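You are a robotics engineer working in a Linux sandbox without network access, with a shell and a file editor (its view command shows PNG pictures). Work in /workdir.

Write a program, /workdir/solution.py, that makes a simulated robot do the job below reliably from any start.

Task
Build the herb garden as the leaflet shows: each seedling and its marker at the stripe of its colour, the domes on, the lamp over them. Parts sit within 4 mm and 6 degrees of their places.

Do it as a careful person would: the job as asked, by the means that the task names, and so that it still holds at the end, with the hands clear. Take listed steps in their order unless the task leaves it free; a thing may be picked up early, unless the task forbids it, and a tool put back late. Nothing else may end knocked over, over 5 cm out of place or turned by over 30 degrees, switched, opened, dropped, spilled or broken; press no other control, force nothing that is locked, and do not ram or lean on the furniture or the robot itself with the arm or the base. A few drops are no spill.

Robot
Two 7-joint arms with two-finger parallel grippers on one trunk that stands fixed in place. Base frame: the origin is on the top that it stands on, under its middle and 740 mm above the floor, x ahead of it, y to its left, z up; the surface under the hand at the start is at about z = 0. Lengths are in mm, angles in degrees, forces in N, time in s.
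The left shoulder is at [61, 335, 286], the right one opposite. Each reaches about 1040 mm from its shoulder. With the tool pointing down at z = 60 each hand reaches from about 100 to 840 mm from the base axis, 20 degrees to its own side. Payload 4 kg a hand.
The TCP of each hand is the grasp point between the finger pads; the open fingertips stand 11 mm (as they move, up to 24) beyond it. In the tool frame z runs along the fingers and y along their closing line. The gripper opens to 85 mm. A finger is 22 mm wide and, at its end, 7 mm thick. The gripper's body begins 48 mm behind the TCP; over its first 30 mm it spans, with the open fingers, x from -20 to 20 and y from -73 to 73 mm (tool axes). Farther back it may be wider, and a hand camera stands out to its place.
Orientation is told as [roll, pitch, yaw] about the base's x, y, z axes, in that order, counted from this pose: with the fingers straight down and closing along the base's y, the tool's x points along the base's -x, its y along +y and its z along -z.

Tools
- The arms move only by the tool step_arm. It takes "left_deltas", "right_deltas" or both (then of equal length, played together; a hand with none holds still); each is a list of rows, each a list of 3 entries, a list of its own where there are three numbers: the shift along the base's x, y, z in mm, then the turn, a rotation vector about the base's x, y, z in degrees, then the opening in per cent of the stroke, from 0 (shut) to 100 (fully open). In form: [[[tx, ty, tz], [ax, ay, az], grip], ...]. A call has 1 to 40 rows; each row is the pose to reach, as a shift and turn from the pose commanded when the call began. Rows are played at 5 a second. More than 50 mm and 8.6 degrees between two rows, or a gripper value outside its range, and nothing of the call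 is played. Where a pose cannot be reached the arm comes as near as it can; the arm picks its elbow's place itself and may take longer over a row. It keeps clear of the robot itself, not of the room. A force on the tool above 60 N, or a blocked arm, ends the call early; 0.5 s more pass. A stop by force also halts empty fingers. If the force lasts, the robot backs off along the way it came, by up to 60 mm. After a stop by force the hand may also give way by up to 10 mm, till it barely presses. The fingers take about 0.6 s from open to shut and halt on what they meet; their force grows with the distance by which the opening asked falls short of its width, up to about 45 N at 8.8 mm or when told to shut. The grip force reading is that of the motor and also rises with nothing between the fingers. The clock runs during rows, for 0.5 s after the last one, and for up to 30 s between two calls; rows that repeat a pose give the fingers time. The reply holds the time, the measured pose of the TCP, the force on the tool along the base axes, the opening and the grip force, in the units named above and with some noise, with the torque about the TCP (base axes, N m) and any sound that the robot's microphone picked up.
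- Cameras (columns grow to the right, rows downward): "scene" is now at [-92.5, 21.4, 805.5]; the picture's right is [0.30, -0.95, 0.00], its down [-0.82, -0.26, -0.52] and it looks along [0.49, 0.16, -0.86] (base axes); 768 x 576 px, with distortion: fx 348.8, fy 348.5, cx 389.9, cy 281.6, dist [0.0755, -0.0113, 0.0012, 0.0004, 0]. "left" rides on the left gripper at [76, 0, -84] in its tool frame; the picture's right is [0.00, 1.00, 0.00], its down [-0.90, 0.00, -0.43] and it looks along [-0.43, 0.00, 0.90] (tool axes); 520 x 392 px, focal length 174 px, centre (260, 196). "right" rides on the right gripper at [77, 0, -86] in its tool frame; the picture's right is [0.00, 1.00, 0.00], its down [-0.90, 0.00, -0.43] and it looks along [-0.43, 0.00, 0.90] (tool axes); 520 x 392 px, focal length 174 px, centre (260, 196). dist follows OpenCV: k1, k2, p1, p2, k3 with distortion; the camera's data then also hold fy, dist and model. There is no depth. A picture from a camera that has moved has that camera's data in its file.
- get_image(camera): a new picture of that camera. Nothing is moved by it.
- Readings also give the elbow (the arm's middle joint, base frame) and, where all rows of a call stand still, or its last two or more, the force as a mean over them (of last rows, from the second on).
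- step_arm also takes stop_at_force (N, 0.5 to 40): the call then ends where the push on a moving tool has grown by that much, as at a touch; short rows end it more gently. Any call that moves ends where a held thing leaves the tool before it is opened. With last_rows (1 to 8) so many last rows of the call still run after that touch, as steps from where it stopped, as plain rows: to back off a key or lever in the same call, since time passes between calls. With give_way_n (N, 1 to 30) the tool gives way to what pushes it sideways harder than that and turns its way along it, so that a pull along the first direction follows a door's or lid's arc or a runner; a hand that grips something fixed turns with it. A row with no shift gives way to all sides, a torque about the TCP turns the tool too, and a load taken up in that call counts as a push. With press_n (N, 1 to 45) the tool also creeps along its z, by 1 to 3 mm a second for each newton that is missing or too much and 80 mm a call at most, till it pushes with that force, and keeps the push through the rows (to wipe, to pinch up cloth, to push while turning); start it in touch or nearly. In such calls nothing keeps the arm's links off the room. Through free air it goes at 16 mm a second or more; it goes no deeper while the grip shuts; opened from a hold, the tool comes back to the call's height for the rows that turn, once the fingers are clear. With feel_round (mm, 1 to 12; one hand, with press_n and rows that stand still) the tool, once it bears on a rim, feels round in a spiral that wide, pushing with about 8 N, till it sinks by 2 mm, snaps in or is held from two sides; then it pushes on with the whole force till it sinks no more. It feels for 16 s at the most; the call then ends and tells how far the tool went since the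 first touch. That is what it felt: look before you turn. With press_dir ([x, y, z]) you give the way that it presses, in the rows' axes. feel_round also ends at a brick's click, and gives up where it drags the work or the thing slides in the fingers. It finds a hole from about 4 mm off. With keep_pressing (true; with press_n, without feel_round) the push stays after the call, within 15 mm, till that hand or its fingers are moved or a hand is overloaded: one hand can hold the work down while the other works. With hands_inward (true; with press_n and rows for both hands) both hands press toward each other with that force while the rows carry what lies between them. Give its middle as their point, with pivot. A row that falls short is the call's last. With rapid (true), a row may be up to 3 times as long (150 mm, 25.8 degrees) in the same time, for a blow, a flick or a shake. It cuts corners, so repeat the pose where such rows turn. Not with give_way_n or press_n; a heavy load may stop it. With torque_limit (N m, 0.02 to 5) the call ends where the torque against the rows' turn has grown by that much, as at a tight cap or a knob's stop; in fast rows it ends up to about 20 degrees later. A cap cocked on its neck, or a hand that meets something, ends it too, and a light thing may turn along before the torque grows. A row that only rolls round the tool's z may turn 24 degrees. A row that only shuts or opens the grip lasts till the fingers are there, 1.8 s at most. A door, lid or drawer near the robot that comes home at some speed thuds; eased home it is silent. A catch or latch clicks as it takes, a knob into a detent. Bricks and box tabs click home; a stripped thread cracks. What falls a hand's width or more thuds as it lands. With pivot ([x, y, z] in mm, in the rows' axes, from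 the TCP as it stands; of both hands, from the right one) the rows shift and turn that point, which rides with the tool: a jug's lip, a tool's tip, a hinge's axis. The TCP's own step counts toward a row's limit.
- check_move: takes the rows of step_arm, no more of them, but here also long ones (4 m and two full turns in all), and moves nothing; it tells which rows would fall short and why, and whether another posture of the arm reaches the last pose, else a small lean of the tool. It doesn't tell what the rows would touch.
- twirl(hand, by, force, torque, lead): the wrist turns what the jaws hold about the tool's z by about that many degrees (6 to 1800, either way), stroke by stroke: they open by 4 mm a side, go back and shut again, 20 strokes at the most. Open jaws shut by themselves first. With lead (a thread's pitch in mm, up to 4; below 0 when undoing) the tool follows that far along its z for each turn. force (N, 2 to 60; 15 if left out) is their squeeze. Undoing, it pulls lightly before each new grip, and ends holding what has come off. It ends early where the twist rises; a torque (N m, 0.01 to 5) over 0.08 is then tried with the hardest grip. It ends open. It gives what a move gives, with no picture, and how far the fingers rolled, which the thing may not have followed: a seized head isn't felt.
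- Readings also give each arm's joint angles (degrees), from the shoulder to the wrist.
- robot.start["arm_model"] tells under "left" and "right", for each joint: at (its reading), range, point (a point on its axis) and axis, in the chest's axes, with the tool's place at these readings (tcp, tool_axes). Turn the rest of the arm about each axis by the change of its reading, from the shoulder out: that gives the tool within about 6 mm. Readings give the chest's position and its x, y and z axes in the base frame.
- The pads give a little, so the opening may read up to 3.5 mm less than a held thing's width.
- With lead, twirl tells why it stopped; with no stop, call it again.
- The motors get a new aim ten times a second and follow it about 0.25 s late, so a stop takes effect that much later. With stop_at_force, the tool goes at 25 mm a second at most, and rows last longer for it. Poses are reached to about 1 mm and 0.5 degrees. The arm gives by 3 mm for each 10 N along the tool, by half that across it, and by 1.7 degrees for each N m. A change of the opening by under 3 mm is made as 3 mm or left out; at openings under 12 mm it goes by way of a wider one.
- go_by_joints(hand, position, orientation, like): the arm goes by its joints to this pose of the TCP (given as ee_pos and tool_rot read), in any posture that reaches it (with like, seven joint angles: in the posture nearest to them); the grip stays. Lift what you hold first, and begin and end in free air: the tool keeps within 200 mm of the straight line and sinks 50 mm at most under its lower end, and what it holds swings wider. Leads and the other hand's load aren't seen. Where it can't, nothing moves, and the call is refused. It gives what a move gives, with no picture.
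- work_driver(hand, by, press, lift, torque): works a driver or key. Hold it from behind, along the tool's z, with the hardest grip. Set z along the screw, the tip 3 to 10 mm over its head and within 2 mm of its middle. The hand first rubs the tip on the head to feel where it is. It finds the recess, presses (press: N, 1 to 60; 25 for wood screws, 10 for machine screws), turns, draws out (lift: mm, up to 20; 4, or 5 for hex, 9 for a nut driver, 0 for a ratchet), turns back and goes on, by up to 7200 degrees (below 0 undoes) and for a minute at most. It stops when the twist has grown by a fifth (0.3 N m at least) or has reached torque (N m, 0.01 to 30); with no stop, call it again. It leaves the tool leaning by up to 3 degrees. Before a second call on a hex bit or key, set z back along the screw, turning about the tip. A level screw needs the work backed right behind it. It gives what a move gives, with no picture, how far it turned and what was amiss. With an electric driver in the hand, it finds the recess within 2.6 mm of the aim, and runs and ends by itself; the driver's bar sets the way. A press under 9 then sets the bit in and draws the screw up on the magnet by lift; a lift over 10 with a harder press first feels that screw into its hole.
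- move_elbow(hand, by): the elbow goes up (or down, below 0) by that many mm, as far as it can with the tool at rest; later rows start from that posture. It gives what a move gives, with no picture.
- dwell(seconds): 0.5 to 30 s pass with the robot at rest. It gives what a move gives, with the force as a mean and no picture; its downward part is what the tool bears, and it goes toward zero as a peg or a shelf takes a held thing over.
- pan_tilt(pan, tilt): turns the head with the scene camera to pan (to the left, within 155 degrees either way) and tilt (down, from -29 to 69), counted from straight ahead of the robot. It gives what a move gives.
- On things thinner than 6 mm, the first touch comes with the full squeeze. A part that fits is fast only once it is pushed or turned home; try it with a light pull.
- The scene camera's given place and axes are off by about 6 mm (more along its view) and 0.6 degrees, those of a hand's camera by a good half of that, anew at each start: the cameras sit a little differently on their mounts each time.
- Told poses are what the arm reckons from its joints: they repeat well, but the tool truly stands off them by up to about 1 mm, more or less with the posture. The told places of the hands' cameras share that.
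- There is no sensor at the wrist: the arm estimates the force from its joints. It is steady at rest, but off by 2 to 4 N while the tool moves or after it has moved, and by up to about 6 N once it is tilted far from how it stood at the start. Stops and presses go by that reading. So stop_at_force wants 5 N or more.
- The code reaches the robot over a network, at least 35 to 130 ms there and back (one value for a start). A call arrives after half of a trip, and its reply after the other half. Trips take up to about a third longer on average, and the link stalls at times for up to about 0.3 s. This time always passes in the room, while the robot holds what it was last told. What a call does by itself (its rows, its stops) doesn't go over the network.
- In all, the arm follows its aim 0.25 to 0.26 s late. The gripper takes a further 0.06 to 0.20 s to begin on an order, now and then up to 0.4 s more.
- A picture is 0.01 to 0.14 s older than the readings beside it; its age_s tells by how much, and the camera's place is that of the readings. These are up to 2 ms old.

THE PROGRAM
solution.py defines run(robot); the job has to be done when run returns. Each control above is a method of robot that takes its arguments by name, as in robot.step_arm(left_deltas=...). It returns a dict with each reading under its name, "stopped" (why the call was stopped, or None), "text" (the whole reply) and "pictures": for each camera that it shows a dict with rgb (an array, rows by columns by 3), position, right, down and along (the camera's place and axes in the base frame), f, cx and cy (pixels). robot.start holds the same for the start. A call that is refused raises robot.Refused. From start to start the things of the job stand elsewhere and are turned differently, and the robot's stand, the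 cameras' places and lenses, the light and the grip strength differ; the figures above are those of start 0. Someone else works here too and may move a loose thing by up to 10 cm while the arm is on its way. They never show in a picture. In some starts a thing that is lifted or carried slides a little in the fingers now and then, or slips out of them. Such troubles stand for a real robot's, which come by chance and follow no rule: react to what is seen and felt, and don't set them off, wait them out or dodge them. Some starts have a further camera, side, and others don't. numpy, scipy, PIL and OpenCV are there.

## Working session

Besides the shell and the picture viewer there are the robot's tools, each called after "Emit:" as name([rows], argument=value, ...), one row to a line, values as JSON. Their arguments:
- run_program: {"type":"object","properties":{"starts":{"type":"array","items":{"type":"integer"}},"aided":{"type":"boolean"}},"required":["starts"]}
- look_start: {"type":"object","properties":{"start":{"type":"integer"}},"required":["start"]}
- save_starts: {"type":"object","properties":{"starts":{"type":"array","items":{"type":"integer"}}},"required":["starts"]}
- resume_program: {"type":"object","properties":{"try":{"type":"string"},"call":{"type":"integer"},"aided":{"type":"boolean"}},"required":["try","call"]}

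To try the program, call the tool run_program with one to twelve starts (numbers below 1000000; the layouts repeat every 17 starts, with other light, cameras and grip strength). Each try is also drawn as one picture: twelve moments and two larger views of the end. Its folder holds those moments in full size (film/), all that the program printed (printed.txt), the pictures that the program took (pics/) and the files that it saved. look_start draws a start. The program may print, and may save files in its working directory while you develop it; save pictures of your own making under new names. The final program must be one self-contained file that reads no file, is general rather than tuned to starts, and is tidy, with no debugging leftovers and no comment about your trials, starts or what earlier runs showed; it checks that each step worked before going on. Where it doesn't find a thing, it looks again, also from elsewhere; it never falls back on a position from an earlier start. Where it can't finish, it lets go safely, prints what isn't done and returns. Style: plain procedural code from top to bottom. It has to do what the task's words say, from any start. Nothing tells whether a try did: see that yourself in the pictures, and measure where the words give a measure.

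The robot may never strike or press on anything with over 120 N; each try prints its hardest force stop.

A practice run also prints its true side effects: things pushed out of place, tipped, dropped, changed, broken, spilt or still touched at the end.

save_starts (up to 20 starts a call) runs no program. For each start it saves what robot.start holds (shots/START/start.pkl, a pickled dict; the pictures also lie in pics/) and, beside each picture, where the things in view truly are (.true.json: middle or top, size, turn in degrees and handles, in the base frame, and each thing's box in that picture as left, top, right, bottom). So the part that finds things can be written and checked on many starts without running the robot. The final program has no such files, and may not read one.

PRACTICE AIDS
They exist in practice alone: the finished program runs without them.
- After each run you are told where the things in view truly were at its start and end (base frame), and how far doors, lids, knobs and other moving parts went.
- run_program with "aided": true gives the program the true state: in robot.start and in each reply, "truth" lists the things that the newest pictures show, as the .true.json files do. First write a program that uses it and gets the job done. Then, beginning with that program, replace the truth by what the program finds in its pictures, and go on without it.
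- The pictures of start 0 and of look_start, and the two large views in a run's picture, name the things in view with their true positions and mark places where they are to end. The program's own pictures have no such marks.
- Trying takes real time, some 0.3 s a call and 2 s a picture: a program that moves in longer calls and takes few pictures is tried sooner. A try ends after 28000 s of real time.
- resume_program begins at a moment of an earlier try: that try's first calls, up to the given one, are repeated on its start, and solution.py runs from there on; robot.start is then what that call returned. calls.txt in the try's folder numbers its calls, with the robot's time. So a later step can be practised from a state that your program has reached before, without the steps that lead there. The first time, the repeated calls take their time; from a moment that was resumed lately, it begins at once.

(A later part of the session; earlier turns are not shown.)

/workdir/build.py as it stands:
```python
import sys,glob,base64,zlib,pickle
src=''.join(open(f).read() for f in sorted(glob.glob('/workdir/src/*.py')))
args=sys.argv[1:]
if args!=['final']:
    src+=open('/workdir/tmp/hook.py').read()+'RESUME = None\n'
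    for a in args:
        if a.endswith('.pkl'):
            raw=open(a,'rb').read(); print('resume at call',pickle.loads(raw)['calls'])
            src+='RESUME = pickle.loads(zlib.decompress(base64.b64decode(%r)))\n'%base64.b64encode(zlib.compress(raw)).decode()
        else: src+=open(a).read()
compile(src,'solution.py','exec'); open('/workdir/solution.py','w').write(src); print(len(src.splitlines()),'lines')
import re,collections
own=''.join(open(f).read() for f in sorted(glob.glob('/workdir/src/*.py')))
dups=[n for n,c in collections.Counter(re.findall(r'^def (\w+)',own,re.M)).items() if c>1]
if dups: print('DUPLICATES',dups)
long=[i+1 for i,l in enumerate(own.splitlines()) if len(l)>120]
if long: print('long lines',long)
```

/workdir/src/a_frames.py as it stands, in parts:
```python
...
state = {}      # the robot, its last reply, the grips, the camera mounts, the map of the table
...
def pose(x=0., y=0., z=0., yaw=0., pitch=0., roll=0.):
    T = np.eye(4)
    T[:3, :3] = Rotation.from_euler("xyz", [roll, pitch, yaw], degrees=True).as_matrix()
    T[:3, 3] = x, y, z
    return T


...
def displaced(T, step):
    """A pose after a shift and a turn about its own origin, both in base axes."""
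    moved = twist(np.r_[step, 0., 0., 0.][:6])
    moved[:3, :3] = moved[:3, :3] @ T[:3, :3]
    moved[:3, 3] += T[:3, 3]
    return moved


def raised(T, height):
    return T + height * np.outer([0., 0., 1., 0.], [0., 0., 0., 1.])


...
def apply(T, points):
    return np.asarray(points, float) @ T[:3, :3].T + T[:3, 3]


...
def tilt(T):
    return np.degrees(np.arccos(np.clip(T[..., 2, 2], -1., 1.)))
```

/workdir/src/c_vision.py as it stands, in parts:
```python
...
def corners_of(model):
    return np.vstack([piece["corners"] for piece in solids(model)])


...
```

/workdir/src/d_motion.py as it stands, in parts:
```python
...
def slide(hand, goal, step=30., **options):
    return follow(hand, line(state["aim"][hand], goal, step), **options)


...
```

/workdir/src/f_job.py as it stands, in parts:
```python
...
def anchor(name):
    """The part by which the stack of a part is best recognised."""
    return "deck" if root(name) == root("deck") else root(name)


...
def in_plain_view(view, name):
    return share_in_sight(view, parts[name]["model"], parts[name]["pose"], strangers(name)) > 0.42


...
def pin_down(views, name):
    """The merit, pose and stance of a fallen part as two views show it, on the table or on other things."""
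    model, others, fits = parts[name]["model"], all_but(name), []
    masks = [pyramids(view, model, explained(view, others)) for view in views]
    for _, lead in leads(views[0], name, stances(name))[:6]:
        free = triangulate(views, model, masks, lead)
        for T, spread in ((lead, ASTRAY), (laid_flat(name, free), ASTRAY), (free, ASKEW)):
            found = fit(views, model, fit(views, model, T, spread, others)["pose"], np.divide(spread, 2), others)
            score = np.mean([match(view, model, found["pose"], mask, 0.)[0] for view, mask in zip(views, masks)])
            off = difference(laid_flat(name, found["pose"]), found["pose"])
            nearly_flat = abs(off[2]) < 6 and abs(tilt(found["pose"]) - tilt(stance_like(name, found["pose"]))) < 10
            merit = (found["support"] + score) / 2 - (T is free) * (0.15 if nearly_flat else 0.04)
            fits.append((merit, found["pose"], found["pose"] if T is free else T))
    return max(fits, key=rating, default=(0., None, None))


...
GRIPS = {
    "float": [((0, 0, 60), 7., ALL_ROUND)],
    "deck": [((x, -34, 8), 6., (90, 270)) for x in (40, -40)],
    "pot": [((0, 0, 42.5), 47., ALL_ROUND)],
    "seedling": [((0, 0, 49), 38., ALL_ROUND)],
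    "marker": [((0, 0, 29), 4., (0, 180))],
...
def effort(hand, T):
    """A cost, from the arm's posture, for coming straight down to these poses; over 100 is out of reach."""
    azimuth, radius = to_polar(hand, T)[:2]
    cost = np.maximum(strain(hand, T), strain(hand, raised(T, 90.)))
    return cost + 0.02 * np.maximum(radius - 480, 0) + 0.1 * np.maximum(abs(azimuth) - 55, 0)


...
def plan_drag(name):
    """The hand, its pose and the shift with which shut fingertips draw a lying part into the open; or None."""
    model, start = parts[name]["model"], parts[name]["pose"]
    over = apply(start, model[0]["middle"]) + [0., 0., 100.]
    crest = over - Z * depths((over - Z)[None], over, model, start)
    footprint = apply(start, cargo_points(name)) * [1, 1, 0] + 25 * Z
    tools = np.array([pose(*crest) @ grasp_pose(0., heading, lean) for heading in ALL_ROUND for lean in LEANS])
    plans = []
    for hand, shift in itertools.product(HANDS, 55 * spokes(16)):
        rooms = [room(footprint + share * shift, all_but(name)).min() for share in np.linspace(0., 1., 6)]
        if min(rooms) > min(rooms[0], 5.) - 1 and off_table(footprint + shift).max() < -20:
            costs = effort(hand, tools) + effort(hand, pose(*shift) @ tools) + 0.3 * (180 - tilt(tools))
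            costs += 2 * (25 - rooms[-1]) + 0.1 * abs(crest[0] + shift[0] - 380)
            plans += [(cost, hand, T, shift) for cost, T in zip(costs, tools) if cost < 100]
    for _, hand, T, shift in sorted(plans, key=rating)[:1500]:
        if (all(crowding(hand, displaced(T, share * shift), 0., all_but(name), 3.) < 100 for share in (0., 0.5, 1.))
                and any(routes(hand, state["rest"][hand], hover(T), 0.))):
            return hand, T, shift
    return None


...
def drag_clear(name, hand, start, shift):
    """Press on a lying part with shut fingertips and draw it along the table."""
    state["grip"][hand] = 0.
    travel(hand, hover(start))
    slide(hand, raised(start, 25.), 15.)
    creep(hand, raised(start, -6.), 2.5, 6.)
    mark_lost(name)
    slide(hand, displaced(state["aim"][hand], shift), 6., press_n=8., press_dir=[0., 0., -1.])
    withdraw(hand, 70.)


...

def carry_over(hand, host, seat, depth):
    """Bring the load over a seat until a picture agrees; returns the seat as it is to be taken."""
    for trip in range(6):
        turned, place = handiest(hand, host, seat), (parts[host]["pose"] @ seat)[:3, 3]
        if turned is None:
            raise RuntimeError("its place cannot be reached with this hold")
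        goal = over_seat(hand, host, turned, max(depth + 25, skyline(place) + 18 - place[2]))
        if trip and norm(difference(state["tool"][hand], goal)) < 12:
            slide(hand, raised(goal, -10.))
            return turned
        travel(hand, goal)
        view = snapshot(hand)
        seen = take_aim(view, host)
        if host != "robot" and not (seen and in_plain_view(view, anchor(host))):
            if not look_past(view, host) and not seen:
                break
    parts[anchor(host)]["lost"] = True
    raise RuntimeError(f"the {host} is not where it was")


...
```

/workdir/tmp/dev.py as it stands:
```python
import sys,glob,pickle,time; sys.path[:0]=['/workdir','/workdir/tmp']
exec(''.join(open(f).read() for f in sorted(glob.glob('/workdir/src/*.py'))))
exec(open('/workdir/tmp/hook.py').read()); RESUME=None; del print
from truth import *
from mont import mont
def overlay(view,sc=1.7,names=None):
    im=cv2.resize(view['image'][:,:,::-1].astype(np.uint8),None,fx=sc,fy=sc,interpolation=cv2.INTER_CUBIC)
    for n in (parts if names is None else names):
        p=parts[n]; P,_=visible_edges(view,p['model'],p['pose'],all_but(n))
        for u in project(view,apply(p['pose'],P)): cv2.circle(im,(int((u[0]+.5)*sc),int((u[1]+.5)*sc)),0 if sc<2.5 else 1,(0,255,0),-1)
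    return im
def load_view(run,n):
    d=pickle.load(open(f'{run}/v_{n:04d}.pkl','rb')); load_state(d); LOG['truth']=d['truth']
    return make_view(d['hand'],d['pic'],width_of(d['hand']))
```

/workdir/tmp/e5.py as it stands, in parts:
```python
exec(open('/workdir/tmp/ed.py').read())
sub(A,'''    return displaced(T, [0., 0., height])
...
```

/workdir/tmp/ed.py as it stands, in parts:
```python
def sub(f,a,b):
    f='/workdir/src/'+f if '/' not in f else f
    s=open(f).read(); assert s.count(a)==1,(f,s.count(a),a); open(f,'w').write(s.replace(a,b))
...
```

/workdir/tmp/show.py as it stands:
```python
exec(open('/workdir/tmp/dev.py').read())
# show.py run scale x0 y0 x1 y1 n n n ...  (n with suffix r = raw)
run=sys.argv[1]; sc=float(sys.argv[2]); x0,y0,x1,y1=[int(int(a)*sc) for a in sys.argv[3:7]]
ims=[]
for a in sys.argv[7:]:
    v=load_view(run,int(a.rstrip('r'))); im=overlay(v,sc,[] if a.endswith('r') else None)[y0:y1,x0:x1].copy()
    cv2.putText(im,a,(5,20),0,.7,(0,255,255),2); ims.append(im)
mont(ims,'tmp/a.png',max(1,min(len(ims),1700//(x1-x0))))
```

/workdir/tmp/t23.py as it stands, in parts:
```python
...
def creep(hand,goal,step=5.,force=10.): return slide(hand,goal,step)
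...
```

```bash
cd /workdir; python3 tmp/show.py runs/027_start138 1.6 0 0 520 392 995 995r 998 998r 2>&1 | tail -3; sed -n 1900,1969p runs/027_start138/log.txt | cut -c1-170
```

```text
  #1130 step l t1935 n2 [177.6, 101.1, 240.4] [-0.2, 0.2, 80.1] F[-1.6, 0.4, -1.2] w24.8 f37.7 q[50, -2, -12, 122, 0, 60, 38] 
  #1131 step l t1937 n13 [178.2, 100.7, 237.4] [-0.2, 0.1, 80.0] F[-0.5, 0.2, -0.3] w24.8 f38.3 q[50, -2, -13, 122, 0, 59, 38] stopped in row 4 (left hand): the force on 
   depth 0 [ 0.3 -0.2 19.8  0.1 -0.1 -0. ] True
  #1132 step l t1938 n2 [177.8, 101.3, 245.1] [-0.3, 0.2, 80.0] F[-0.2, 0.3, -0.8] w24.8 f38.2 q[49, -2, -13, 121, 0, 61, 38] 
lamp: it does not go into its place
  #1133 step l t1940 n6 [177.8, 101.6, 305.4] [0.3, 0.0, 80.0] F[-0.3, 0.6, -1.9] w24.8 f38.7 q[49, -6, -12, 112, -1, 74, 40] 
  #1134 step l t1943 n10 [200.0, -60.9, 165.4] [0.0, -0.5, 89.9] F[-1.3, -0.3, -1.1] w24.8 f38.4 q[60, 25, -15, 104, 8, 52, 12] 
  #1135 picture left
    held lamp [0.88, 0.88, 0.88] d[0.4, -0.2, 0.2, 0.0, 0.6, -0.1]
  #1136 step l t1944 n1 [199.1, -61.1, 155.9] [0.0, -0.5, 89.9] F[0.7, -0.5, -1.2] w24.8 f37.6 q[60, 26, -14, 105, 8, 51, 12] 
  #1137 step l t1949 n25 [199.9, -61.2, 34.4] [0.0, -0.5, 89.9] F[0.5, 0.0, -2.1] w24.8 f37.6 q[63, 39, -11, 111, 13, 31, 8] 
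  #1138 picture left
    held lamp [0.88, 0.88, 0.88] d[0.6, -0.2, 0.0, 0.0, 0.7, -0.0]
  #1139 step l t1950 n2 [199.7, -61.2, 29.9] [0.1, -0.9, 89.9] F[0.0, 0.7, -1.6] w24.8 f37.5 q[63, 40, -10, 111, 13, 31, 7] 
  #1140 step l t1952 n5 [200.0, -61.6, 28.4] [0.0, -0.9, 89.9] F[-0.2, 0.9, -0.9] w24.8 f38.5 q[63, 40, -10, 111, 14, 31, 7] stopped in row 4 (left hand): the force on th
   depth 0 [ 0.3 -0.3  1.6  0.2 -0.  -0.1] True
  #1141 step l t1953 n2 [200.0, -61.6, 28.3] [0.0, -0.9, 89.9] F[-0.3, 0.5, -1.3] w35.2 f0.0 q[63, 40, -10, 111, 14, 31, 7] 
  #1142 step l t1955 n6 [199.8, -61.1, 83.3] [0.0, -0.8, 89.9] F[-1.0, 0.8, -0.9] w35.2 f0.1 q[61, 33, -13, 109, 12, 39, 9] 
    grasp lamp c4 left [-62, 372, 27, 62, 0, 0] at [-32, 0, 27] w32+16 0.3s
  #1143 step l t1957 n8 [212.2, -38.1, 160.3] [0.3, -0.6, 124.8] F[0.2, 0.2, -0.2] w48.0 f0.0 q[62, 23, -7, 108, 3, 50, -15] 
  #1144 step l t1959 n8 [231.5, 0.3, 160.4] [0.3, 0.1, -179.9] F[-0.1, 0.0, 0.5] w48.0 f0.0 q[67, 19, 6, 114, -3, 47, -60] 
  #1145 picture left
    rec lamp sp0.8 m0.82 s0.82 n153 d[0.6, 0.6, -0.0, -0.0, 0.0, -0.0]
    rec lamp sp3.0 m0.81 s0.81 n153 d[0.6, 0.6, -0.0, -0.0, 0.0, -0.0]
    rec deck sp0.8 m1.00 s1.00 n87 d[0.8, 0.3, 0.5, 0.0, -0.0, -0.0]
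    rec lamp sp0.8 m0.80 s0.80 n153 d[0.0, 0.0, 0.0, -0.0, 0.0, -0.0]
    rec lamp sp3.0 m0.82 s0.82 n153 d[0.0, 0.0, 0.0, -0.0, 0.0, -0.0]
  #1146 step l t1960 n1 [232.5, 0.4, 160.4] [0.2, 0.1, 179.9] F[-0.2, -0.7, 0.0] w48.0 f0.1 q[67, 19, 6, 113, -3, 47, -59] 
  #1147 step l t1966 n26 [233.1, 0.4, 31.5] [0.2, 0.1, 179.9] F[0.5, 0.7, 0.1] w48.0 f0.1 q[65, 35, 4, 121, -5, 24, -57] 
  #1148 picture left
    rec lamp sp0.8 m0.85 s0.85 n53 d[-0.4, -0.5, -0.2, 0.0, -0.0, 0.0]
    rec lamp sp3.0 m0.84 s0.84 n53 d[-0.4, -0.5, -0.2, 0.0, -0.0, 0.0]
  #1149 step l t1967 n2 [231.7, 0.5, 26.9] [-0.3, 0.0, 179.9] F[0.7, 1.0, 0.0] w48.0 f0.1 q[65, 36, 4, 121, -5, 24, -57] 
  #1150 step l t1968 n2 [232.0, 0.4, 27.2] [-0.3, 0.1, 179.9] F[0.6, 0.2, -0.5] w32.0 f38.0 q[65, 36, 4, 121, -5, 24, -57] 
  #1151 step l t1970 n6 [232.2, 1.1, 87.9] [-0.3, 0.1, 179.9] F[-1.4, -0.2, -2.2] w32.0 f37.7 q[66, 28, 5, 118, -4, 34, -58] 
  #1152 step l t1972 n6 [231.9, 1.3, 262.2] [-0.3, 0.1, 179.9] F[0.1, -0.9, -0.5] w32.0 f38.3 q[67, 12, 6, 102, -1, 66, -61] 
  #1153 step l t1974 n5 [222.0, 157.5, 262.3] [0.8, 0.1, 170.1] F[0.0, 0.8, -0.2] w32.0 f38.0 q[57, -8, 10, 122, 1, 65, -38] 
  #1154 picture left
    held lamp [0.89, 0.84, 0.84] d[-1.2, -0.1, 0.3, -0.0, 0.4, -0.2]
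    rec deck sp0.8 m0.92 s0.92 n84 d[-1.0, 0.0, -0.1, 0.0, 0.0, 0.0]
    rec post sp0.8 m0.93 s0.93 n25 d[0.0, -0.8, 0.0, 1.2, -0.2, 0.1]
    aside from [222. 158. 262.]
  #1155 step l t1976 n6 [221.6, 46.8, 276.8] [0.8, 0.0, 170.1] F[-0.2, 0.5, 0.4] w32.0 f37.6 q[65, 4, 6, 108, -1, 67, -49] 
  #1156 picture left
    held lamp [0.66, 0.8, 0.86] d[-0.7, 0.0, 0.9, 0.0, 2.1, -0.2] SLID
    rec deck sp0.8 m0.93 s0.93 n139 d[0.8, 0.1, 0.0, 0.0, -0.0, 0.1]
    rec post sp0.8 m0.00 s0.98 n11 d[-0.3, -0.5, -0.0, 0.4, -0.2, -0.1]
  #1157 step l t1978 n6 [222.2, 157.8, 261.9] [0.8, 0.0, 170.2] F[0.5, -0.2, -1.1] w32.0 f37.7 q[58, -8, 11, 122, 1, 65, -38] 
    aside seen True
  #1158 step l t1979 n1 [223.0, 152.7, 252.6] [-0.6, -1.8, 170.3] F[-0.5, 0.5, -2.2] w32.0 f37.9 q[58, -4, 11, 121, 0, 65, -38] 
  #1159 step l t1980 n2 [222.7, 153.0, 244.5] [-0.6, -1.8, 170.3] F[0.4, -0.1, -0.1] w32.0 f37.8 q[58, -4, 11, 123, 0, 63, -37] 
  #1160 picture left
    held lamp [0.79, 0.79, 0.79] d[-0.4, 1.0, -1.0, 0.1, -0.3, -0.5]
    rec deck sp0.8 m0.92 s0.92 n94 d[-0.2, -0.4, -0.1, 0.0, 0.0, -0.1]
    rec post sp0.8 m0.91 s0.91 n23 d[0.0, -0.2, -0.0, -0.1, -0.1, 0.0]
  #1161 step l t1981 n2 [222.9, 153.2, 239.2] [-0.2, -1.6, 169.2] F[0.1, -1.6, -0.3] w32.0 f37.9 q[58, -4, 11, 124, 0, 61, -36] 
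  #1162 step l t1984 n13 [222.3, 152.7, 215.4] [0.5, -1.8, 169.3] F[-0.9, 0.0, 2.4] w32.0 f37.4 q[57, -2, 11, 127, -1, 56, -34] stopped in row 13 (left hand): the force o
   depth 0 [-0.2 -0.9 -1.2 -0.8  0.4 -0.2] True
  #1163 step l t1985 n2 [222.3, 153.4, 214.8] [-0.6, -1.5, 169.3] F[-0.1, 0.2, 0.3] w42.0 f0.1 q[57, -1, 10, 127, 0, 56, -36] 
  #1164 step l t1987 n6 [222.9, 153.8, 269.9] [-0.6, -1.5, 169.3] F[-0.9, 1.4, -0.5] w42.0 f0.1 q[57, -6, 9, 119, 1, 68, -37] 
  #1165 picture left
    rec deck sp0.8 m0.93 s0.93 n201 d[-0.1, -0.1, 0.2, 0.0, 0.0, 0.0]
    rec post sp0.8 m0.79 s0.79 n24 d[-0.0, 0.1, -0.0, -1.0, -0.3, -0.0]
    rec lamp sp2.0 m0.86 s0.86 n81 d[1.9, 0.2, -3.6, -3.6, 2.0, -1.3]
== ok lamp tries 4
The herb garden is built.
  #1166 step l t1990 n7 [313.1, 280.9, 339.6] [-0.9, -1.0, 169.7] F[0.3, -1.3, -0.9] w42.0 f0.1 q[47, -8, 30, 107, 5, 81, -8] 
  #1167 step l t1991 n7 [245.2, 552.5, 340.3] [0.0, 0.4, 170.0] F[-0.1, -0.3, 0.1] w42.0 f0.0 q[33, -16, 67, 105, 15, 82, 41] 
  #1168 move l t1992 n0 [246.3, 552.3, 339.9] [-0.2, 0.1, 170.0] F[0.5, 0.0, -0.5] w42.0 f0.0 q[27, -12, 65, 105, 11, 81, 46] 
== end t 1992 wall 3441
```

View /workdir/tmp/a.png

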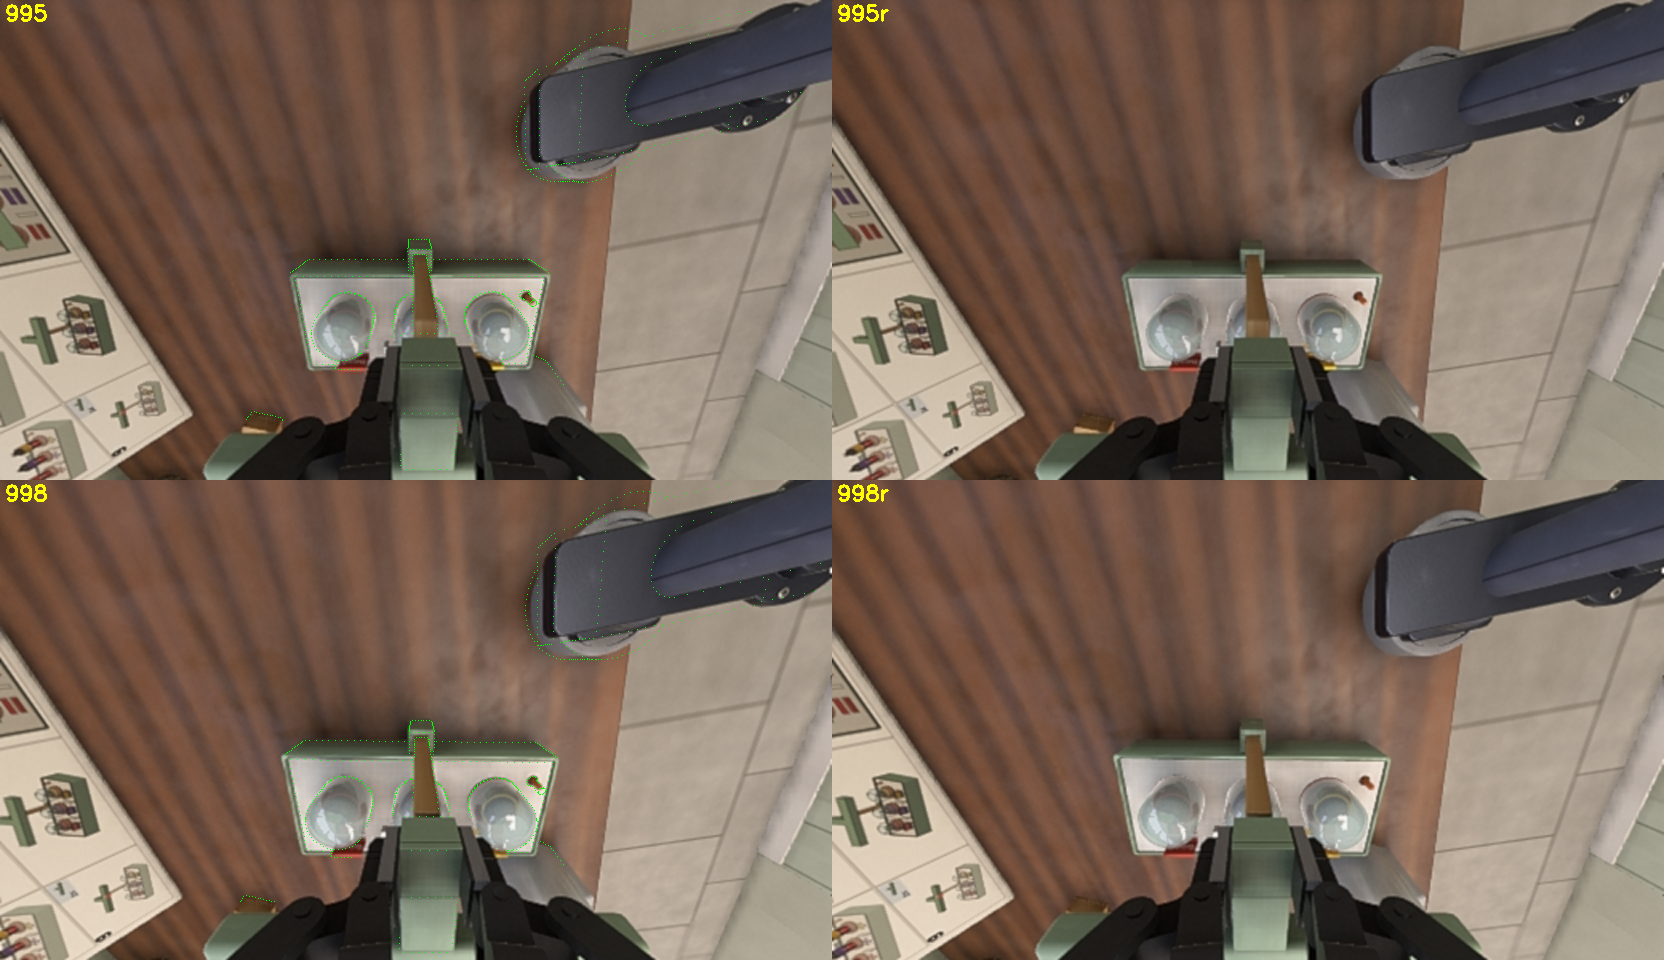

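```bash
cd /workdir; cat tmp/ed.py; cat > tmp/e1.py <<'EOF'
exec(open('/workdir/tmp/ed.py').read())
sub(F,'''    slide(hand, displaced(state["aim"][hand], shift), 6., press_n=8., press_dir=[0., 0., -1.])
''','''    creep(hand, raised(state["aim"][hand], -2.5), 1.25, 12.)
    creep(hand, displaced(state["aim"][hand], shift), 5., 15.)
''')
sub(F,'''effort(hand, pose(*shift) @ tools) + 0.3 * (180 - tilt(tools))''','''effort(hand, pose(*shift) @ tools) + 0.3 * abs(tilt(tools) - 155)''')
sub(F,'''def carry_over(hand, host, seat, depth):
    """Bring the load over a seat until a picture agrees; returns the seat as it is to be taken."""
''','''def carry_over(hand, host, seat, depth, in_doubt):
    """Bring the load over a seat until a picture agrees; returns the seat as it is to be taken."""
''')
sub(F,'''        if host != "robot" and not (seen and in_plain_view(view, anchor(host))):''','''        if host != "robot" and (in_doubt or not (seen and in_plain_view(view, anchor(host)))):''')
sub(F,'''carry_over(hand, host, seat, depth)
            if creep''','''carry_over(hand, host, seat, depth, attempt > 0)
            if creep''')
sub(F,'''            fits.append((merit, found["pose"], found["pose"] if T is free else T))
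''','''            if apply(found["pose"], corners_of(model))[:, 2].min() > -6:
                fits.append((merit, found["pose"], found["pose"] if T is free else T))
''')
EOF
python3 tmp/e1.py; cat > tmp/x_lamp.py <<'EOF'
GRIPS["lamp"] = GRIPS["lamp"][:1]
EOF
python3 build.py tmp/x_lamp.py runs/027_start138/s_lamp.pkl
```

```text
def sub(f,a,b):
    f='/workdir/src/'+f if '/' not in f else f
    s=open(f).read(); assert s.count(a)==1,(f,s.count(a),a); open(f,'w').write(s.replace(a,b))
def between(f,a,b,new):
    f='/workdir/src/'+f if '/' not in f else f
    s=open(f).read(); i=s.index(a); j=s.index(b,i) if b else len(s); open(f,'w').write(s[:i]+new+s[j:])
A,B,C,D,E,F='a_frames.py','b_models.py','c_vision.py','d_motion.py','e_survey.py','f_job.py'
resume at call 960
2225 lines
long lines [301, 669, 841, 1050, 1615, 2003]
```

Emit:
resume_program(try="027_start138", call=960, aided=true)

```text
start 138: the program ran to its end; ended at 1904 s after 143 calls; force stops 0; side effects: none; picture: runs/028_start138/film.png
truly, at the start (base frame, mm): herb garden tank middle [190.0, 157.0, 31.0], turned 169.0 degrees; water level float middle [313.0, 22.0, 37.0], turned -166.0 degrees; planting deck middle [144.0, 460.0, 11.0], turned 6.0 degrees; wick pot middle [202.0, -428.0, 26.0], turned -103.0 degrees; basil seedling middle [353.0, -194.0, 40.0], turned -103.0 degrees; basil marker middle [494.0, 345.0, 33.0], turned -118.0 degrees; seedling dome middle [365.0, -100.0, 30.0], turned -72.0 degrees; wick pot middle [216.0, -86.0, 26.0], turned 147.0 degrees; thyme seedling middle [194.0, -211.0, 40.0], turned -118.0 degrees; thyme marker middle [543.0, 436.0, 33.0], turned -118.0 degrees; seedling dome middle [551.0, -216.0, 30.0], turned -108.0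 degrees; wick pot middle [516.0, -415.0, 26.0], turned 127.0 degrees; chives seedling middle [119.0, -2.0, 40.0], turned 159.0 degrees; chives marker middle [518.0, 390.0, 33.0], turned -118.0 degrees; seedling dome middle [425.0, -313.0, 30.0], turned 169.0 degrees; lamp post middle [567.0, 480.0, 101.0], turned -118.0 degrees
truly, at the end (base frame, mm): herb garden tank middle [190.0, 158.0, 31.0], turned 169.0 degrees; planting deck middle [193.0, 171.0, 63.0], turned 169.0 degrees; wick pot middle [112.0, 175.0, 46.0], turned -121.0 degrees; basil seedling middle [269.0, 144.0, 64.0], turned -60.0 degrees; seedling dome middle [269.0, 143.0, 91.0], turned -59.0 degrees; wick pot middle [269.0, 144.0, 46.0], turned 49.0 degrees; thyme seedling middle [189.0, 161.0, 64.0], turned 167.0 degrees; seedling dome middle [190.0, 159.0, 91.0], turned -101.0 degrees; wick pot middle [190.0, 160.0, 46.0], turned -163.0 degrees; chives seedling middle [111.0, 174.0, 64.0], turned -88.0 degrees; chives marker middle [123.0, 227.0, 61.0], turned -11.0 degrees; seedling dome middle [112.0, 175.0, 91.0], turned -109.0 degrees; lamp post middle [178.0, 99.0, 115.0], turned -101.0 degrees; grow lamp head middle [185.0, 133.0, 200.0], turned 169.0 degrees
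lamp: it does not go into its place
The herb garden is built.
== end t 1904 wall 3060
```

```bash
cd /workdir; grep -v "step l" runs/028_start138/log.txt | cut -c1-150 | head -150
```

```text
== lamp call 960 t 1736 wall 2684
    grasp lamp c8 left [-28, 429, 28, -151, 0, 0] at [0, 62, 28] w25+16 0.5s
  #961 step r t1739 n10 [352.8, -87.4, 340.2] [-0.1, 8.8, -117.5] F[-0.7, -1.3, -0.9] w23.6 f0.1 q[10, 5, -28, 96, -1, 71, 24] 
  #962 step r t1742 n10 [323.4, -452.8, 339.5] [0.0, 0.2, -144.8] F[0.1, 1.1, 0.8] w23.6 f0.0 q[-22, -3, 3, 103, 0, 80, 60] 
  #966 picture left
    rec lamp sp0.8 m0.92 s0.92 n76 d[-0.1, -1.3, 0.1, 0.0, -0.0, 0.1]
    rec lamp sp0.8 m0.92 s0.92 n76 d[-0.0, -0.1, 0.1, 0.0, -0.0, -0.1]
    rec rack sp0.8 m0.93 s0.93 n106 d[-0.7, 0.5, 0.3, 0.1, -0.0, 0.1]
  #969 picture left
    rec lamp sp0.8 m0.76 s0.76 n84 d[0.8, -0.3, 0.5, 0.0, 0.0, -0.1]
    rec lamp sp3.0 m0.80 s0.80 n84 d[0.7, -0.4, 0.7, 0.0, -0.0, -0.2]
  #975 picture left
    held lamp [0.98, 0.98, 0.9] d[-0.0, -0.5, 0.1, -0.0, 0.3, 0.1]
    rec deck sp0.8 m0.95 s0.95 n92 d[-0.8, 1.6, 0.5, -0.0, 0.0, -0.1]
    rec post sp0.8 m0.99 s0.99 n25 d[0.3, 0.3, -0.0, -0.4, 0.2, 0.5]
  #978 picture left
    held lamp [0.97, 0.97, 0.89] d[0.1, -0.5, 0.0, -0.0, 0.3, 0.1]
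    rec deck sp0.8 m1.00 s1.00 n62 d[0.2, -0.3, 0.4, -0.0, -0.0, 0.0]
    rec post sp0.8 m0.99 s0.99 n25 d[0.3, 0.1, -0.0, -0.2, -0.1, 0.2]
   depth 0 [ 0.4 -1.1 20.4  0.   0.1 -0.1] True
  #982 picture left
    held lamp [0.97, 0.97, 0.9] d[-0.0, -0.4, 0.1, -0.0, 0.3, 0.1]
    rec deck sp0.8 m1.00 s1.00 n96 d[-0.2, 0.2, 0.5, -0.0, 0.0, -0.0]
    rec post sp0.8 m0.99 s0.99 n25 d[0.1, -0.0, 0.0, -0.0, -0.1, 0.0]
   depth 0 [ 0.2  0.3 19.6 -0.3  0.  -0.1] True
  #986 picture left
    held lamp [0.98, 0.98, 0.98] d[0.1, -0.4, -0.0, -0.0, 0.3, 0.1]
    rec deck sp0.8 m1.00 s1.00 n63 d[-0.0, -0.2, 0.5, -0.0, -0.0, 0.0]
    rec post sp0.8 m0.99 s0.99 n27 d[0.0, 0.1, -0.0, -0.2, 0.0, -0.0]
   depth 0 [-0.8 -0.6 20.4  0.  -0.   0.3] True
  #990 picture left
    held lamp [0.99, 0.99, 0.99] d[0.1, -0.4, 0.0, -0.0, 0.3, 0.1]
    rec deck sp0.8 m1.00 s1.00 n81 d[0.3, -0.2, 0.4, -0.0, -0.0, 0.0]
    rec post sp0.8 m0.99 s0.99 n27 d[-0.0, 0.1, -0.0, -0.2, 0.0, -0.0]
   depth 0 [ 1.2 -0.2 19.8 -0.3 -0.2 -0.2] True
  #995 picture left
    held lamp [0.97, 0.97, 0.97] d[-0.1, -0.4, 0.1, -0.0, 0.2, 0.1]
    rec deck sp0.8 m0.99 s0.99 n102 d[-0.5, 0.4, 0.4, -0.0, 0.0, 0.2]
    rec post sp0.8 m0.92 s0.92 n29 d[-0.2, 0.1, -0.0, -0.1, -0.0, -0.0]
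    aside from [178. 103. 264.]
  #997 picture left
    held lamp [0.92, 0.86, 0.85] d[-0.0, -0.4, 0.1, 0.0, 0.4, 0.0]
    rec deck sp0.8 m0.98 s0.98 n215 d[0.3, -0.3, 0.3, -0.0, 0.0, -0.0]
    rec post sp0.8 m0.97 s0.97 n36 d[-0.1, -1.1, -0.0, 1.4, -0.2, 0.3]
    aside seen True
  #1001 picture left
    held lamp [0.99, 0.99, 0.99] d[0.0, -0.4, 0.1, -0.0, 0.3, 0.1]
    rec deck sp0.8 m1.00 s1.00 n96 d[0.2, 0.2, 0.5, -0.0, 0.0, -0.1]
    rec post sp0.8 m0.99 s0.99 n28 d[0.1, 0.3, -0.0, -0.6, 0.1, -0.0]
   depth 0 [ 0.5 -1.  19.5 -0.3 -0.3 -0.1] True
  #1005 picture left
    held lamp [0.99, 0.99, 0.99] d[-0.0, -0.4, 0.0, -0.0, 0.3, 0.1]
    rec deck sp0.8 m1.00 s1.00 n84 d[-0.2, 0.1, 0.4, -0.0, -0.0, -0.0]
    rec post sp0.8 m0.99 s0.99 n25 d[0.1, 0.2, -0.0, -0.1, 0.1, 0.3]
   depth 0 [-0.3  0.4 20.4  0.2  0.3  0.2] True
  #1009 picture left
    held lamp [0.98, 0.98, 0.98] d[0.1, -0.4, 0.0, -0.0, 0.3, 0.1]
    rec deck sp0.8 m1.00 s1.00 n75 d[-0.0, -0.0, 0.5, -0.0, -0.0, 0.0]
    rec post sp0.8 m0.99 s0.99 n27 d[-0.3, 0.3, -0.0, -0.3, 0.1, -0.1]
   depth 0 [-0.3  0.6 20.1 -0.1  0.1  0.3] True
  #1013 picture left
    held lamp [0.98, 0.98, 0.98] d[0.0, -0.4, 0.0, -0.0, 0.3, 0.1]
    rec deck sp0.8 m1.00 s1.00 n65 d[-0.0, -0.1, 0.6, -0.0, -0.0, 0.0]
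    rec post sp0.8 m0.98 s0.98 n25 d[0.1, -0.1, 0.0, 0.1, 0.0, -0.1]
   depth 0 [ 0.  -0.7 20.3  0.3  0.1 -0.3] True
  #1018 picture left
    held lamp [0.9, 0.9, 0.9] d[-0.1, -0.3, 0.2, -0.0, 0.4, 0.1]
    rec deck sp0.8 m1.00 s1.00 n83 d[-0.1, -0.0, 0.5, -0.0, -0.0, 0.0]
    rec post sp0.8 m0.95 s0.95 n27 d[0.1, -0.0, -0.0, -0.0, -0.1, 0.1]
    aside from [178. 101. 264.]
  #1020 picture left
    held lamp [0.89, 0.87, 0.87] d[0.0, -0.3, 0.1, 0.0, 0.4, 0.0]
    rec deck sp0.8 m0.97 s0.97 n215 d[0.3, -0.4, 0.2, -0.0, 0.0, -0.1]
    rec post sp0.8 m0.98 s0.98 n37 d[-0.1, -0.6, -0.0, 0.9, -0.2, 0.1]
    aside seen True
  #1024 picture left
    held lamp [0.99, 0.99, 0.99] d[0.0, -0.3, 0.1, -0.0, 0.3, 0.1]
    rec deck sp0.8 m1.00 s1.00 n97 d[-0.3, 0.6, 0.4, -0.0, -0.0, -0.0]
    rec post sp0.8 m0.99 s0.99 n28 d[-0.1, 0.4, -0.0, -0.5, 0.2, -0.1]
   depth 0 [ 1.2  0.1 19.8 -0.1  0.   0.2] True
  #1028 picture left
    held lamp [0.95, 0.95, 0.95] d[-0.1, -0.3, 0.0, -0.0, 0.3, 0.1]
    rec deck sp0.8 m1.00 s1.00 n65 d[0.2, -0.1, 0.5, -0.0, -0.0, -0.0]
    rec post sp0.8 m0.96 s0.96 n26 d[-0.0, 0.3, -0.0, -0.5, 0.1, -0.0]
   depth 0 [ 0.3 -0.6 20.1  0.  -0.1 -0.3] True
  #1032 picture left
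    held lamp [0.98, 0.98, 0.98] d[0.0, -0.3, 0.0, -0.0, 0.3, 0.1]
    rec deck sp0.8 m1.00 s1.00 n62 d[-0.1, -0.2, 0.5, -0.0, -0.0, 0.1]
    rec post sp0.8 m0.99 s0.99 n25 d[0.1, 0.1, -0.0, -0.1, -0.0, 0.2]
   depth 0 [ 0.2 -0.4 20.2  0.   0.  -0.1] True
  #1036 picture left
    held lamp [0.96, 0.96, 0.96] d[-0.0, -0.3, 0.1, -0.0, 0.3, 0.1]
    rec deck sp0.8 m1.00 s1.00 n101 d[-0.1, 0.3, 0.6, 0.0, 0.0, -0.0]
    rec post sp0.8 m0.98 s0.98 n28 d[0.1, 0.0, -0.0, -0.1, -0.0, 0.0]
   depth 0 [ 0.1 -0.3 20.   0.  -0.1 -0.1] True
lamp: it does not go into its place
  #1042 picture left
    held lamp [0.89, 0.89, 0.89] d[0.0, -0.3, 0.2, -0.0, 0.5, 0.0]
  #1045 picture left
    held lamp [0.89, 0.9, 0.89] d[0.2, -0.2, 0.1, 0.0, 0.6, 0.0]
   depth 0 [ 0.2 -0.3  1.2  0.   0.2 -0. ] True
    grasp lamp c3 left [-70, 416, 28, -20, 0, 0] at [0, 62, 28] w25+16 0.3s
  #1051 picture left
    rec lamp sp0.8 m0.88 s0.88 n102 d[-0.1, -0.2, 0.2, 0.0, 0.0, -0.2]
    rec lamp sp3.0 m0.89 s0.89 n102 d[-0.0, -0.4, 0.6, 0.0, 0.0, -0.2]
    rec lamp sp0.8 m0.86 s0.86 n102 d[0.1, -0.0, 0.2, 0.0, 0.0, -0.1]
    rec lamp sp3.0 m0.89 s0.89 n102 d[0.1, -0.2, 0.6, 0.0, 0.0, -0.1]
  #1054 picture left
    rec lamp sp0.8 m0.95 s0.95 n84 d[-0.3, 0.2, -0.3, -0.0, 0.0, 0.2]
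  #1060 picture left
    held lamp [0.99, 0.98, 0.98] d[-0.1, -0.2, -0.5, -0.0, -0.3, 0.0]
    rec deck sp0.8 m0.99 s0.99 n100 d[-0.1, 0.4, 0.6, -0.0, 0.0, -0.1]
    rec post sp0.8 m0.99 s0.99 n29 d[0.1, -0.1, -0.0, 0.1, 0.1, -0.1]
  #1063 picture left
    held lamp [0.92, 0.92, 0.92] d[0.2, -0.2, -0.5, -0.0, -0.1, 0.0]
    rec deck sp0.8 m1.00 s1.00 n61 d[0.2, -0.3, 0.4, -0.0, -0.0, 0.0]
    rec post sp0.8 m0.99 s0.99 n26 d[0.1, 0.1, -0.0, -0.1, -0.1, 0.0]
   depth 0 [ 0.5 -0.5 19.7  0.1  0.  -0.2] True
  #1067 picture left
    held lamp [0.97, 0.95, 0.95] d[0.2, -0.2, -0.6, -0.0, -0.2, 0.0]
    rec deck sp0.8 m1.00 s1.00 n68 d[-0.1, -0.3, 0.4, 0.0, -0.0, 0.0]
    rec post sp0.8 m0.99 s0.99 n26 d[-0.0, -0.1, 0.0, 0.2, -0.0, 0.0]
   depth 0 [-0.  -0.3 19.2 -0.4 -0.   0.3] True
  #1071 picture left
    held lamp [0.97, 0.97, 0.97] d[0.2, -0.2, -0.6, -0.0, -0.2, 0.0]
    rec deck sp0.8 m1.00 s1.00 n98 d[-0.0, 0.1, 0.5, -0.0, -0.0, 0.0]
    rec post sp0.8 m0.99 s0.99 n26 d[0.0, -0.0, 0.0, 0.0, 0.0, 0.0]
   depth 0 [ 0.5 -0.  19.7 -0.  -0.1  0.1] True
  #1075 picture left
    held lamp [0.97, 0.97, 0.97] d[0.1, -0.2, -0.5, -0.0, -0.1, 0.0]
    rec deck sp0.8 m1.00 s1.00 n71 d[0.1, -0.1, 0.5, -0.0, -0.0, 0.0]
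    rec post sp0.8 m0.99 s0.99 n26 d[-0.1, 0.0, -0.0, -0.0, 0.0, -0.0]
   depth 0 [ 0.  -0.7 19.5 -0.  -0.  -0.3] True
  #1080 picture left
    held lamp [0.94, 0.94, 0.94] d[-0.0, -0.2, -0.4, -0.0, -0.1, 0.0]
    rec deck sp0.8 m1.00 s1.00 n64 d[-0.1, -0.1, 0.4, -0.0, -0.0, 0.0]
    rec post sp0.8 m0.96 s0.96 n27 d[-0.1, 0.1, -0.0, -0.1, 0.1, -0.0]
    aside from [178. 102. 263.]
  #1082 picture left
    held lamp [0.91, 0.91, 0.91] d[0.1, -0.1, -0.5, 0.0, -0.1, 0.0]
    rec deck sp0.8 m0.97 s0.97 n215 d[0.1, 0.0, 0.4, 0.0, 0.0, -0.1]
    rec post sp0.8 m0.98 s0.98 n36 d[-0.1, -1.0, -0.0, 1.1, -0.2, 0.0]
    aside seen True
  #1086 picture left
    held lamp [0.97, 0.97, 0.97] d[0.1, -0.2, -0.6, -0.0, -0.2, 0.0]
    rec deck sp0.8 m1.00 s1.00 n95 d[-0.1, 0.2, 0.6, -0.0, -0.0, 0.0]
    rec post sp0.8 m0.99 s0.99 n24 d[0.0, 0.2, -0.0, -0.4, 0.2, 0.4]
   depth 0 [ 0.3 -0.9 19.1 -0.  -0.2 -0.2] True
  #1090 picture left
    held lamp [0.94, 0.94, 0.94] d[0.0, -0.2, -0.6, -0.0, -0.2, 0.0]
```

```bash
cd /workdir; for d in runs/0{19,20,21,22,23,24,25,26,27}_*; do [ -f $d/log.txt ] && awk -v d=$d '/^== lamp call/{f=1} /^== inspect/{f=0} f&&/grasp lamp c/{g=g" "$11$12$13$14$15$16} f&&/depth 0/{n++} f&&/rec post sp0.8/{if(!p)p=$0} END{if(n)print d,n,p}' $d/log.txt | cut -c1-140; done; grep -n "def fit" -A62 src/c_vision.py
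```

```text
runs/021_start46 1     rec post sp0.8 m0.73 s0.73 n30 d[0.0, -0.1, -0.0, 0.3, -0.1, -0.0]
runs/021_start47 7     rec post sp0.8 m0.93 s1.00 n26 d[-0.2, -0.2, -0.0, -0.0, -0.3, -0.0]
runs/021_start48 1     rec post sp0.8 m0.94 s0.94 n29 d[0.2, 0.0, 0.0, 0.1, 0.1, 0.0]
runs/021_start49 1     rec post sp0.8 m0.90 s0.90 n37 d[-0.1, -0.2, -0.0, 0.1, 0.1, 0.2]
runs/021_start52 1     rec post sp0.8 m0.95 s0.95 n23 d[-0.2, -0.4, -0.0, 0.3, 0.1, -0.1]
runs/021_start53 4     rec post sp0.8 m0.96 s0.96 n34 d[-0.4, -0.2, 0.0, 0.4, -0.8, 0.3]
runs/021_start54 4     rec post sp0.8 m0.55 s0.55 n34 d[-0.9, 1.3, -0.0, -0.9, -0.6, -0.1]
runs/021_start55 1     rec post sp0.8 m0.59 s0.59 n28 d[-0.2, 0.1, -0.0, 0.1, 0.1, -0.0]
runs/021_start56 1     rec post sp0.8 m0.64 s0.64 n34 d[-0.1, 0.0, -0.0, 0.1, 0.2, -0.1]
runs/021_start57 1     rec post sp0.8 m0.91 s0.91 n29 d[-0.2, -0.3, 0.0, 0.3, 0.2, 0.1]
runs/022_start47 4     rec post sp0.8 m1.00 s1.00 n28 d[-0.2, -0.2, -0.0, 0.0, -0.4, -0.0]
runs/022_start51 1     rec post sp0.8 m0.79 s0.79 n28 d[0.2, -0.0, -0.0, -0.1, 0.1, -0.1]
runs/022_start53 1     rec post sp0.8 m0.96 s0.96 n30 d[-0.2, -0.0, -0.0, 0.1, -0.2, 0.3]
runs/022_start58 1     rec post sp0.8 m0.90 s0.90 n33 d[-0.1, 0.0, -0.0, 0.0, -0.1, -0.2]
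runs/022_start59 1     rec post sp0.8 m0.92 s0.92 n39 d[-0.3, -0.1, -0.0, -0.1, -0.1, 0.0]
runs/022_start60 1     rec post sp0.8 m0.97 s0.97 n22 d[0.3, -0.3, -0.0, 0.4, 0.3, -0.1]
runs/022_start61 1     rec post sp0.8 m0.80 s0.80 n31 d[0.2, -0.2, -0.0, 0.3, -0.1, -0.0]
runs/022_start65 1     rec post sp0.8 m0.90 s0.90 n34 d[0.0, -0.0, -0.0, -0.0, 0.1, 0.1]
runs/023_start104 1     rec post sp0.8 m0.96 s0.96 n24 d[-0.3, -0.2, -0.0, 0.3, -0.3, -0.1]
runs/024_start119 1     rec post sp0.8 m0.88 s0.88 n23 d[0.1, -0.2, -0.0, 0.2, 0.3, -0.0]
runs/024_start120 1     rec post sp0.8 m0.78 s0.78 n19 d[0.3, -0.1, -0.0, -0.2, 0.2, 0.1]
runs/024_start124 1     rec post sp0.8 m0.83 s0.83 n42 d[-0.1, -0.3, 0.0, 0.2, 0.2, 0.2]
runs/024_start128 1     rec post sp0.8 m0.94 s0.94 n19 d[0.0, -0.2, -0.0, 0.2, 0.1, -0.1]
runs/024_start130 1     rec post sp0.8 m0.43 s0.43 n26 d[0.0, 0.0, -0.0, 0.0, 0.0, -0.0]
runs/024_start133 13     rec post sp0.8 m0.90 s0.90 n34 d[-0.1, -0.1, 0.0, 0.1, 0.1, -0.0]
runs/026_start137 1     rec post sp0.8 m0.96 s0.96 n25 d[0.1, -0.0, -0.0, 0.1, 0.0, 0.1]
runs/026_start140 1     rec post sp0.8 m0.52 s0.52 n29 d[-0.0, -0.0, -0.0, 0.2, -0.2, -0.1]
runs/026_start142 1     rec post sp0.8 m0.77 s0.77 n36 d[0.1, 0.2, -0.0, -0.2, -0.1, 0.0]
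runs/026_start144 1     rec post sp0.8 m0.94 s0.94 n37 d[-0.1, -0.2, -0.0, 0.2, 0.2, 0.2]
runs/027_start136 1     rec post sp0.8 m0.87 s0.87 n23 d[0.3, 0.0, -0.0, 0.2, 0.3, -0.1]
runs/027_start138 27     rec post sp0.8 m0.97 s0.97 n26 d[0.2, 0.1, -0.0, -0.2, 0.3, 0.3]
runs/027_start141 1     rec post sp0.8 m0.73 s0.73 n44 d[-0.0, 0.0, -0.0, 0.2, 0.4, -0.2]
runs/027_start143 1     rec post sp0.8 m0.89 s0.89 n34 d[-0.0, 0.1, -0.0, -0.1, 0.1, -0.1]
runs/027_start145 1     rec post sp0.8 m0.86 s0.86 n24 d[-0.0, -0.4, -0.0, 0.2, 0.1, -0.1]
runs/027_start147 1     rec post sp0.8 m0.98 s0.98 n25 d[0.6, 0.4, -0.0, 0.1, 0.4, -0.0]
runs/027_start150 1     rec post sp0.8 m0.90 s0.90 n41 d[-0.1, -0.2, -0.0, 0.1, 0.0, 0.3]
225:def fit(views, model, start, spread, others=(), frame=None):
226-    """The pose that lays a model on the pictures' edges.
227-
228-    spread: how far the start pose may be off, as three shifts and three turns in the axes of frame.
229-    The result's support is the share of the visible edge points that found an edge.
230-    """
231-    F = pose(*start[:3, 3]) if frame is None else frame
232-    spread, T, step = np.array(spread, float), start, np.zeros(6)
233-    edges = probe_all(views, model, T, others, 12)
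234-    if edges:
235-        step = best_jump(edges, jacobian(edges, F), spread)
236-    for reach in (2.5, 1.5, 1.5, 1.):
237-        T = F @ twist(step) @ inverse(F) @ start
238-        edges = probe_all(views, model, T, others, 3)
239-        if edges is None:
240-            return dict(pose=start, support=0., count=0)
241-        J = jacobian(edges, F @ twist(np.r_[step[:3], 0., 0., 0.]))
242-        offsets, found = nearest_edges(edges, reach)
243-        change = np.zeros(6)
244-        for _ in range(4):
245-            misses = offsets - J @ change
246-            weights = edges["weights"] * found / (1 + (misses / (0.35 * reach)) ** 2) / 0.6 ** 2
247-            H = (J.T * weights) @ J + np.diag(spread ** -2.)
248-            change = np.linalg.solve(H, (J.T * weights) @ offsets - step / spread ** 2)
249-        step = step + change
250-    support = np.average(found * (abs(misses) < 0.7), weights=edges["weights"])
251-    return dict(pose=F @ twist(step) @ inverse(F) @ start, support=support, count=edges["weights"].sum(),
252-                points=edges["points"], normals=edges["normals"], slopes=edges["slopes"], weights=weights,
253-                pixels=edges["pixels"] + edges["normals"] * offsets[:, None])
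254-
255-
256-def colour_share(view, model, T, others=()):
257-    """The share of the model's main colour where the view should show it."""
258-    canvas, colour, C = paint(view, model, T, np.zeros(view["clear"].shape, np.uint8)), model[0]["colour"], camera(view)
259-    pixels = np.argwhere(np.isin(canvas, [i + 1 for i, piece in enumerate(model) if piece["colour"] == colour]))
260-    pixels = pixels[::1 + len(pixels) // 500, ::-1]
261-    rays = rays_of(view, pixels)
262-    reach = depths(C[:3, 3] + rays, C[:3, 3], model, T)
263-    points = C[:3, 3] + rays * np.minimum(reach, 2000.)[:, None]
264-    shown = np.isfinite(reach) & in_sight(view, points, others)
265-    return lookup(view["masks"][colour], pixels[shown]).mean() if shown.any() else 0.
266-
267-
268-def all_but(name):
269-    return [other for other in parts if other != name]
270-
271-
272-def carried():
273-    return [name for name, part in parts.items() if part["on"] in HANDS]
274-
275-
276-def top(name):
277-    return max(apply(parts[name]["pose"], piece["corners"])[:, 2].max() for piece in parts[name]["model"])
278-
279-
280-# ---------------------------------------------------------------- searching a picture
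281-
282-def corners_of(model):
283-    return np.vstack([piece["corners"] for piece in solids(model)])
284-
285-
286-def hub_of(model):
287-    return corners_of(model).mean(0)
```

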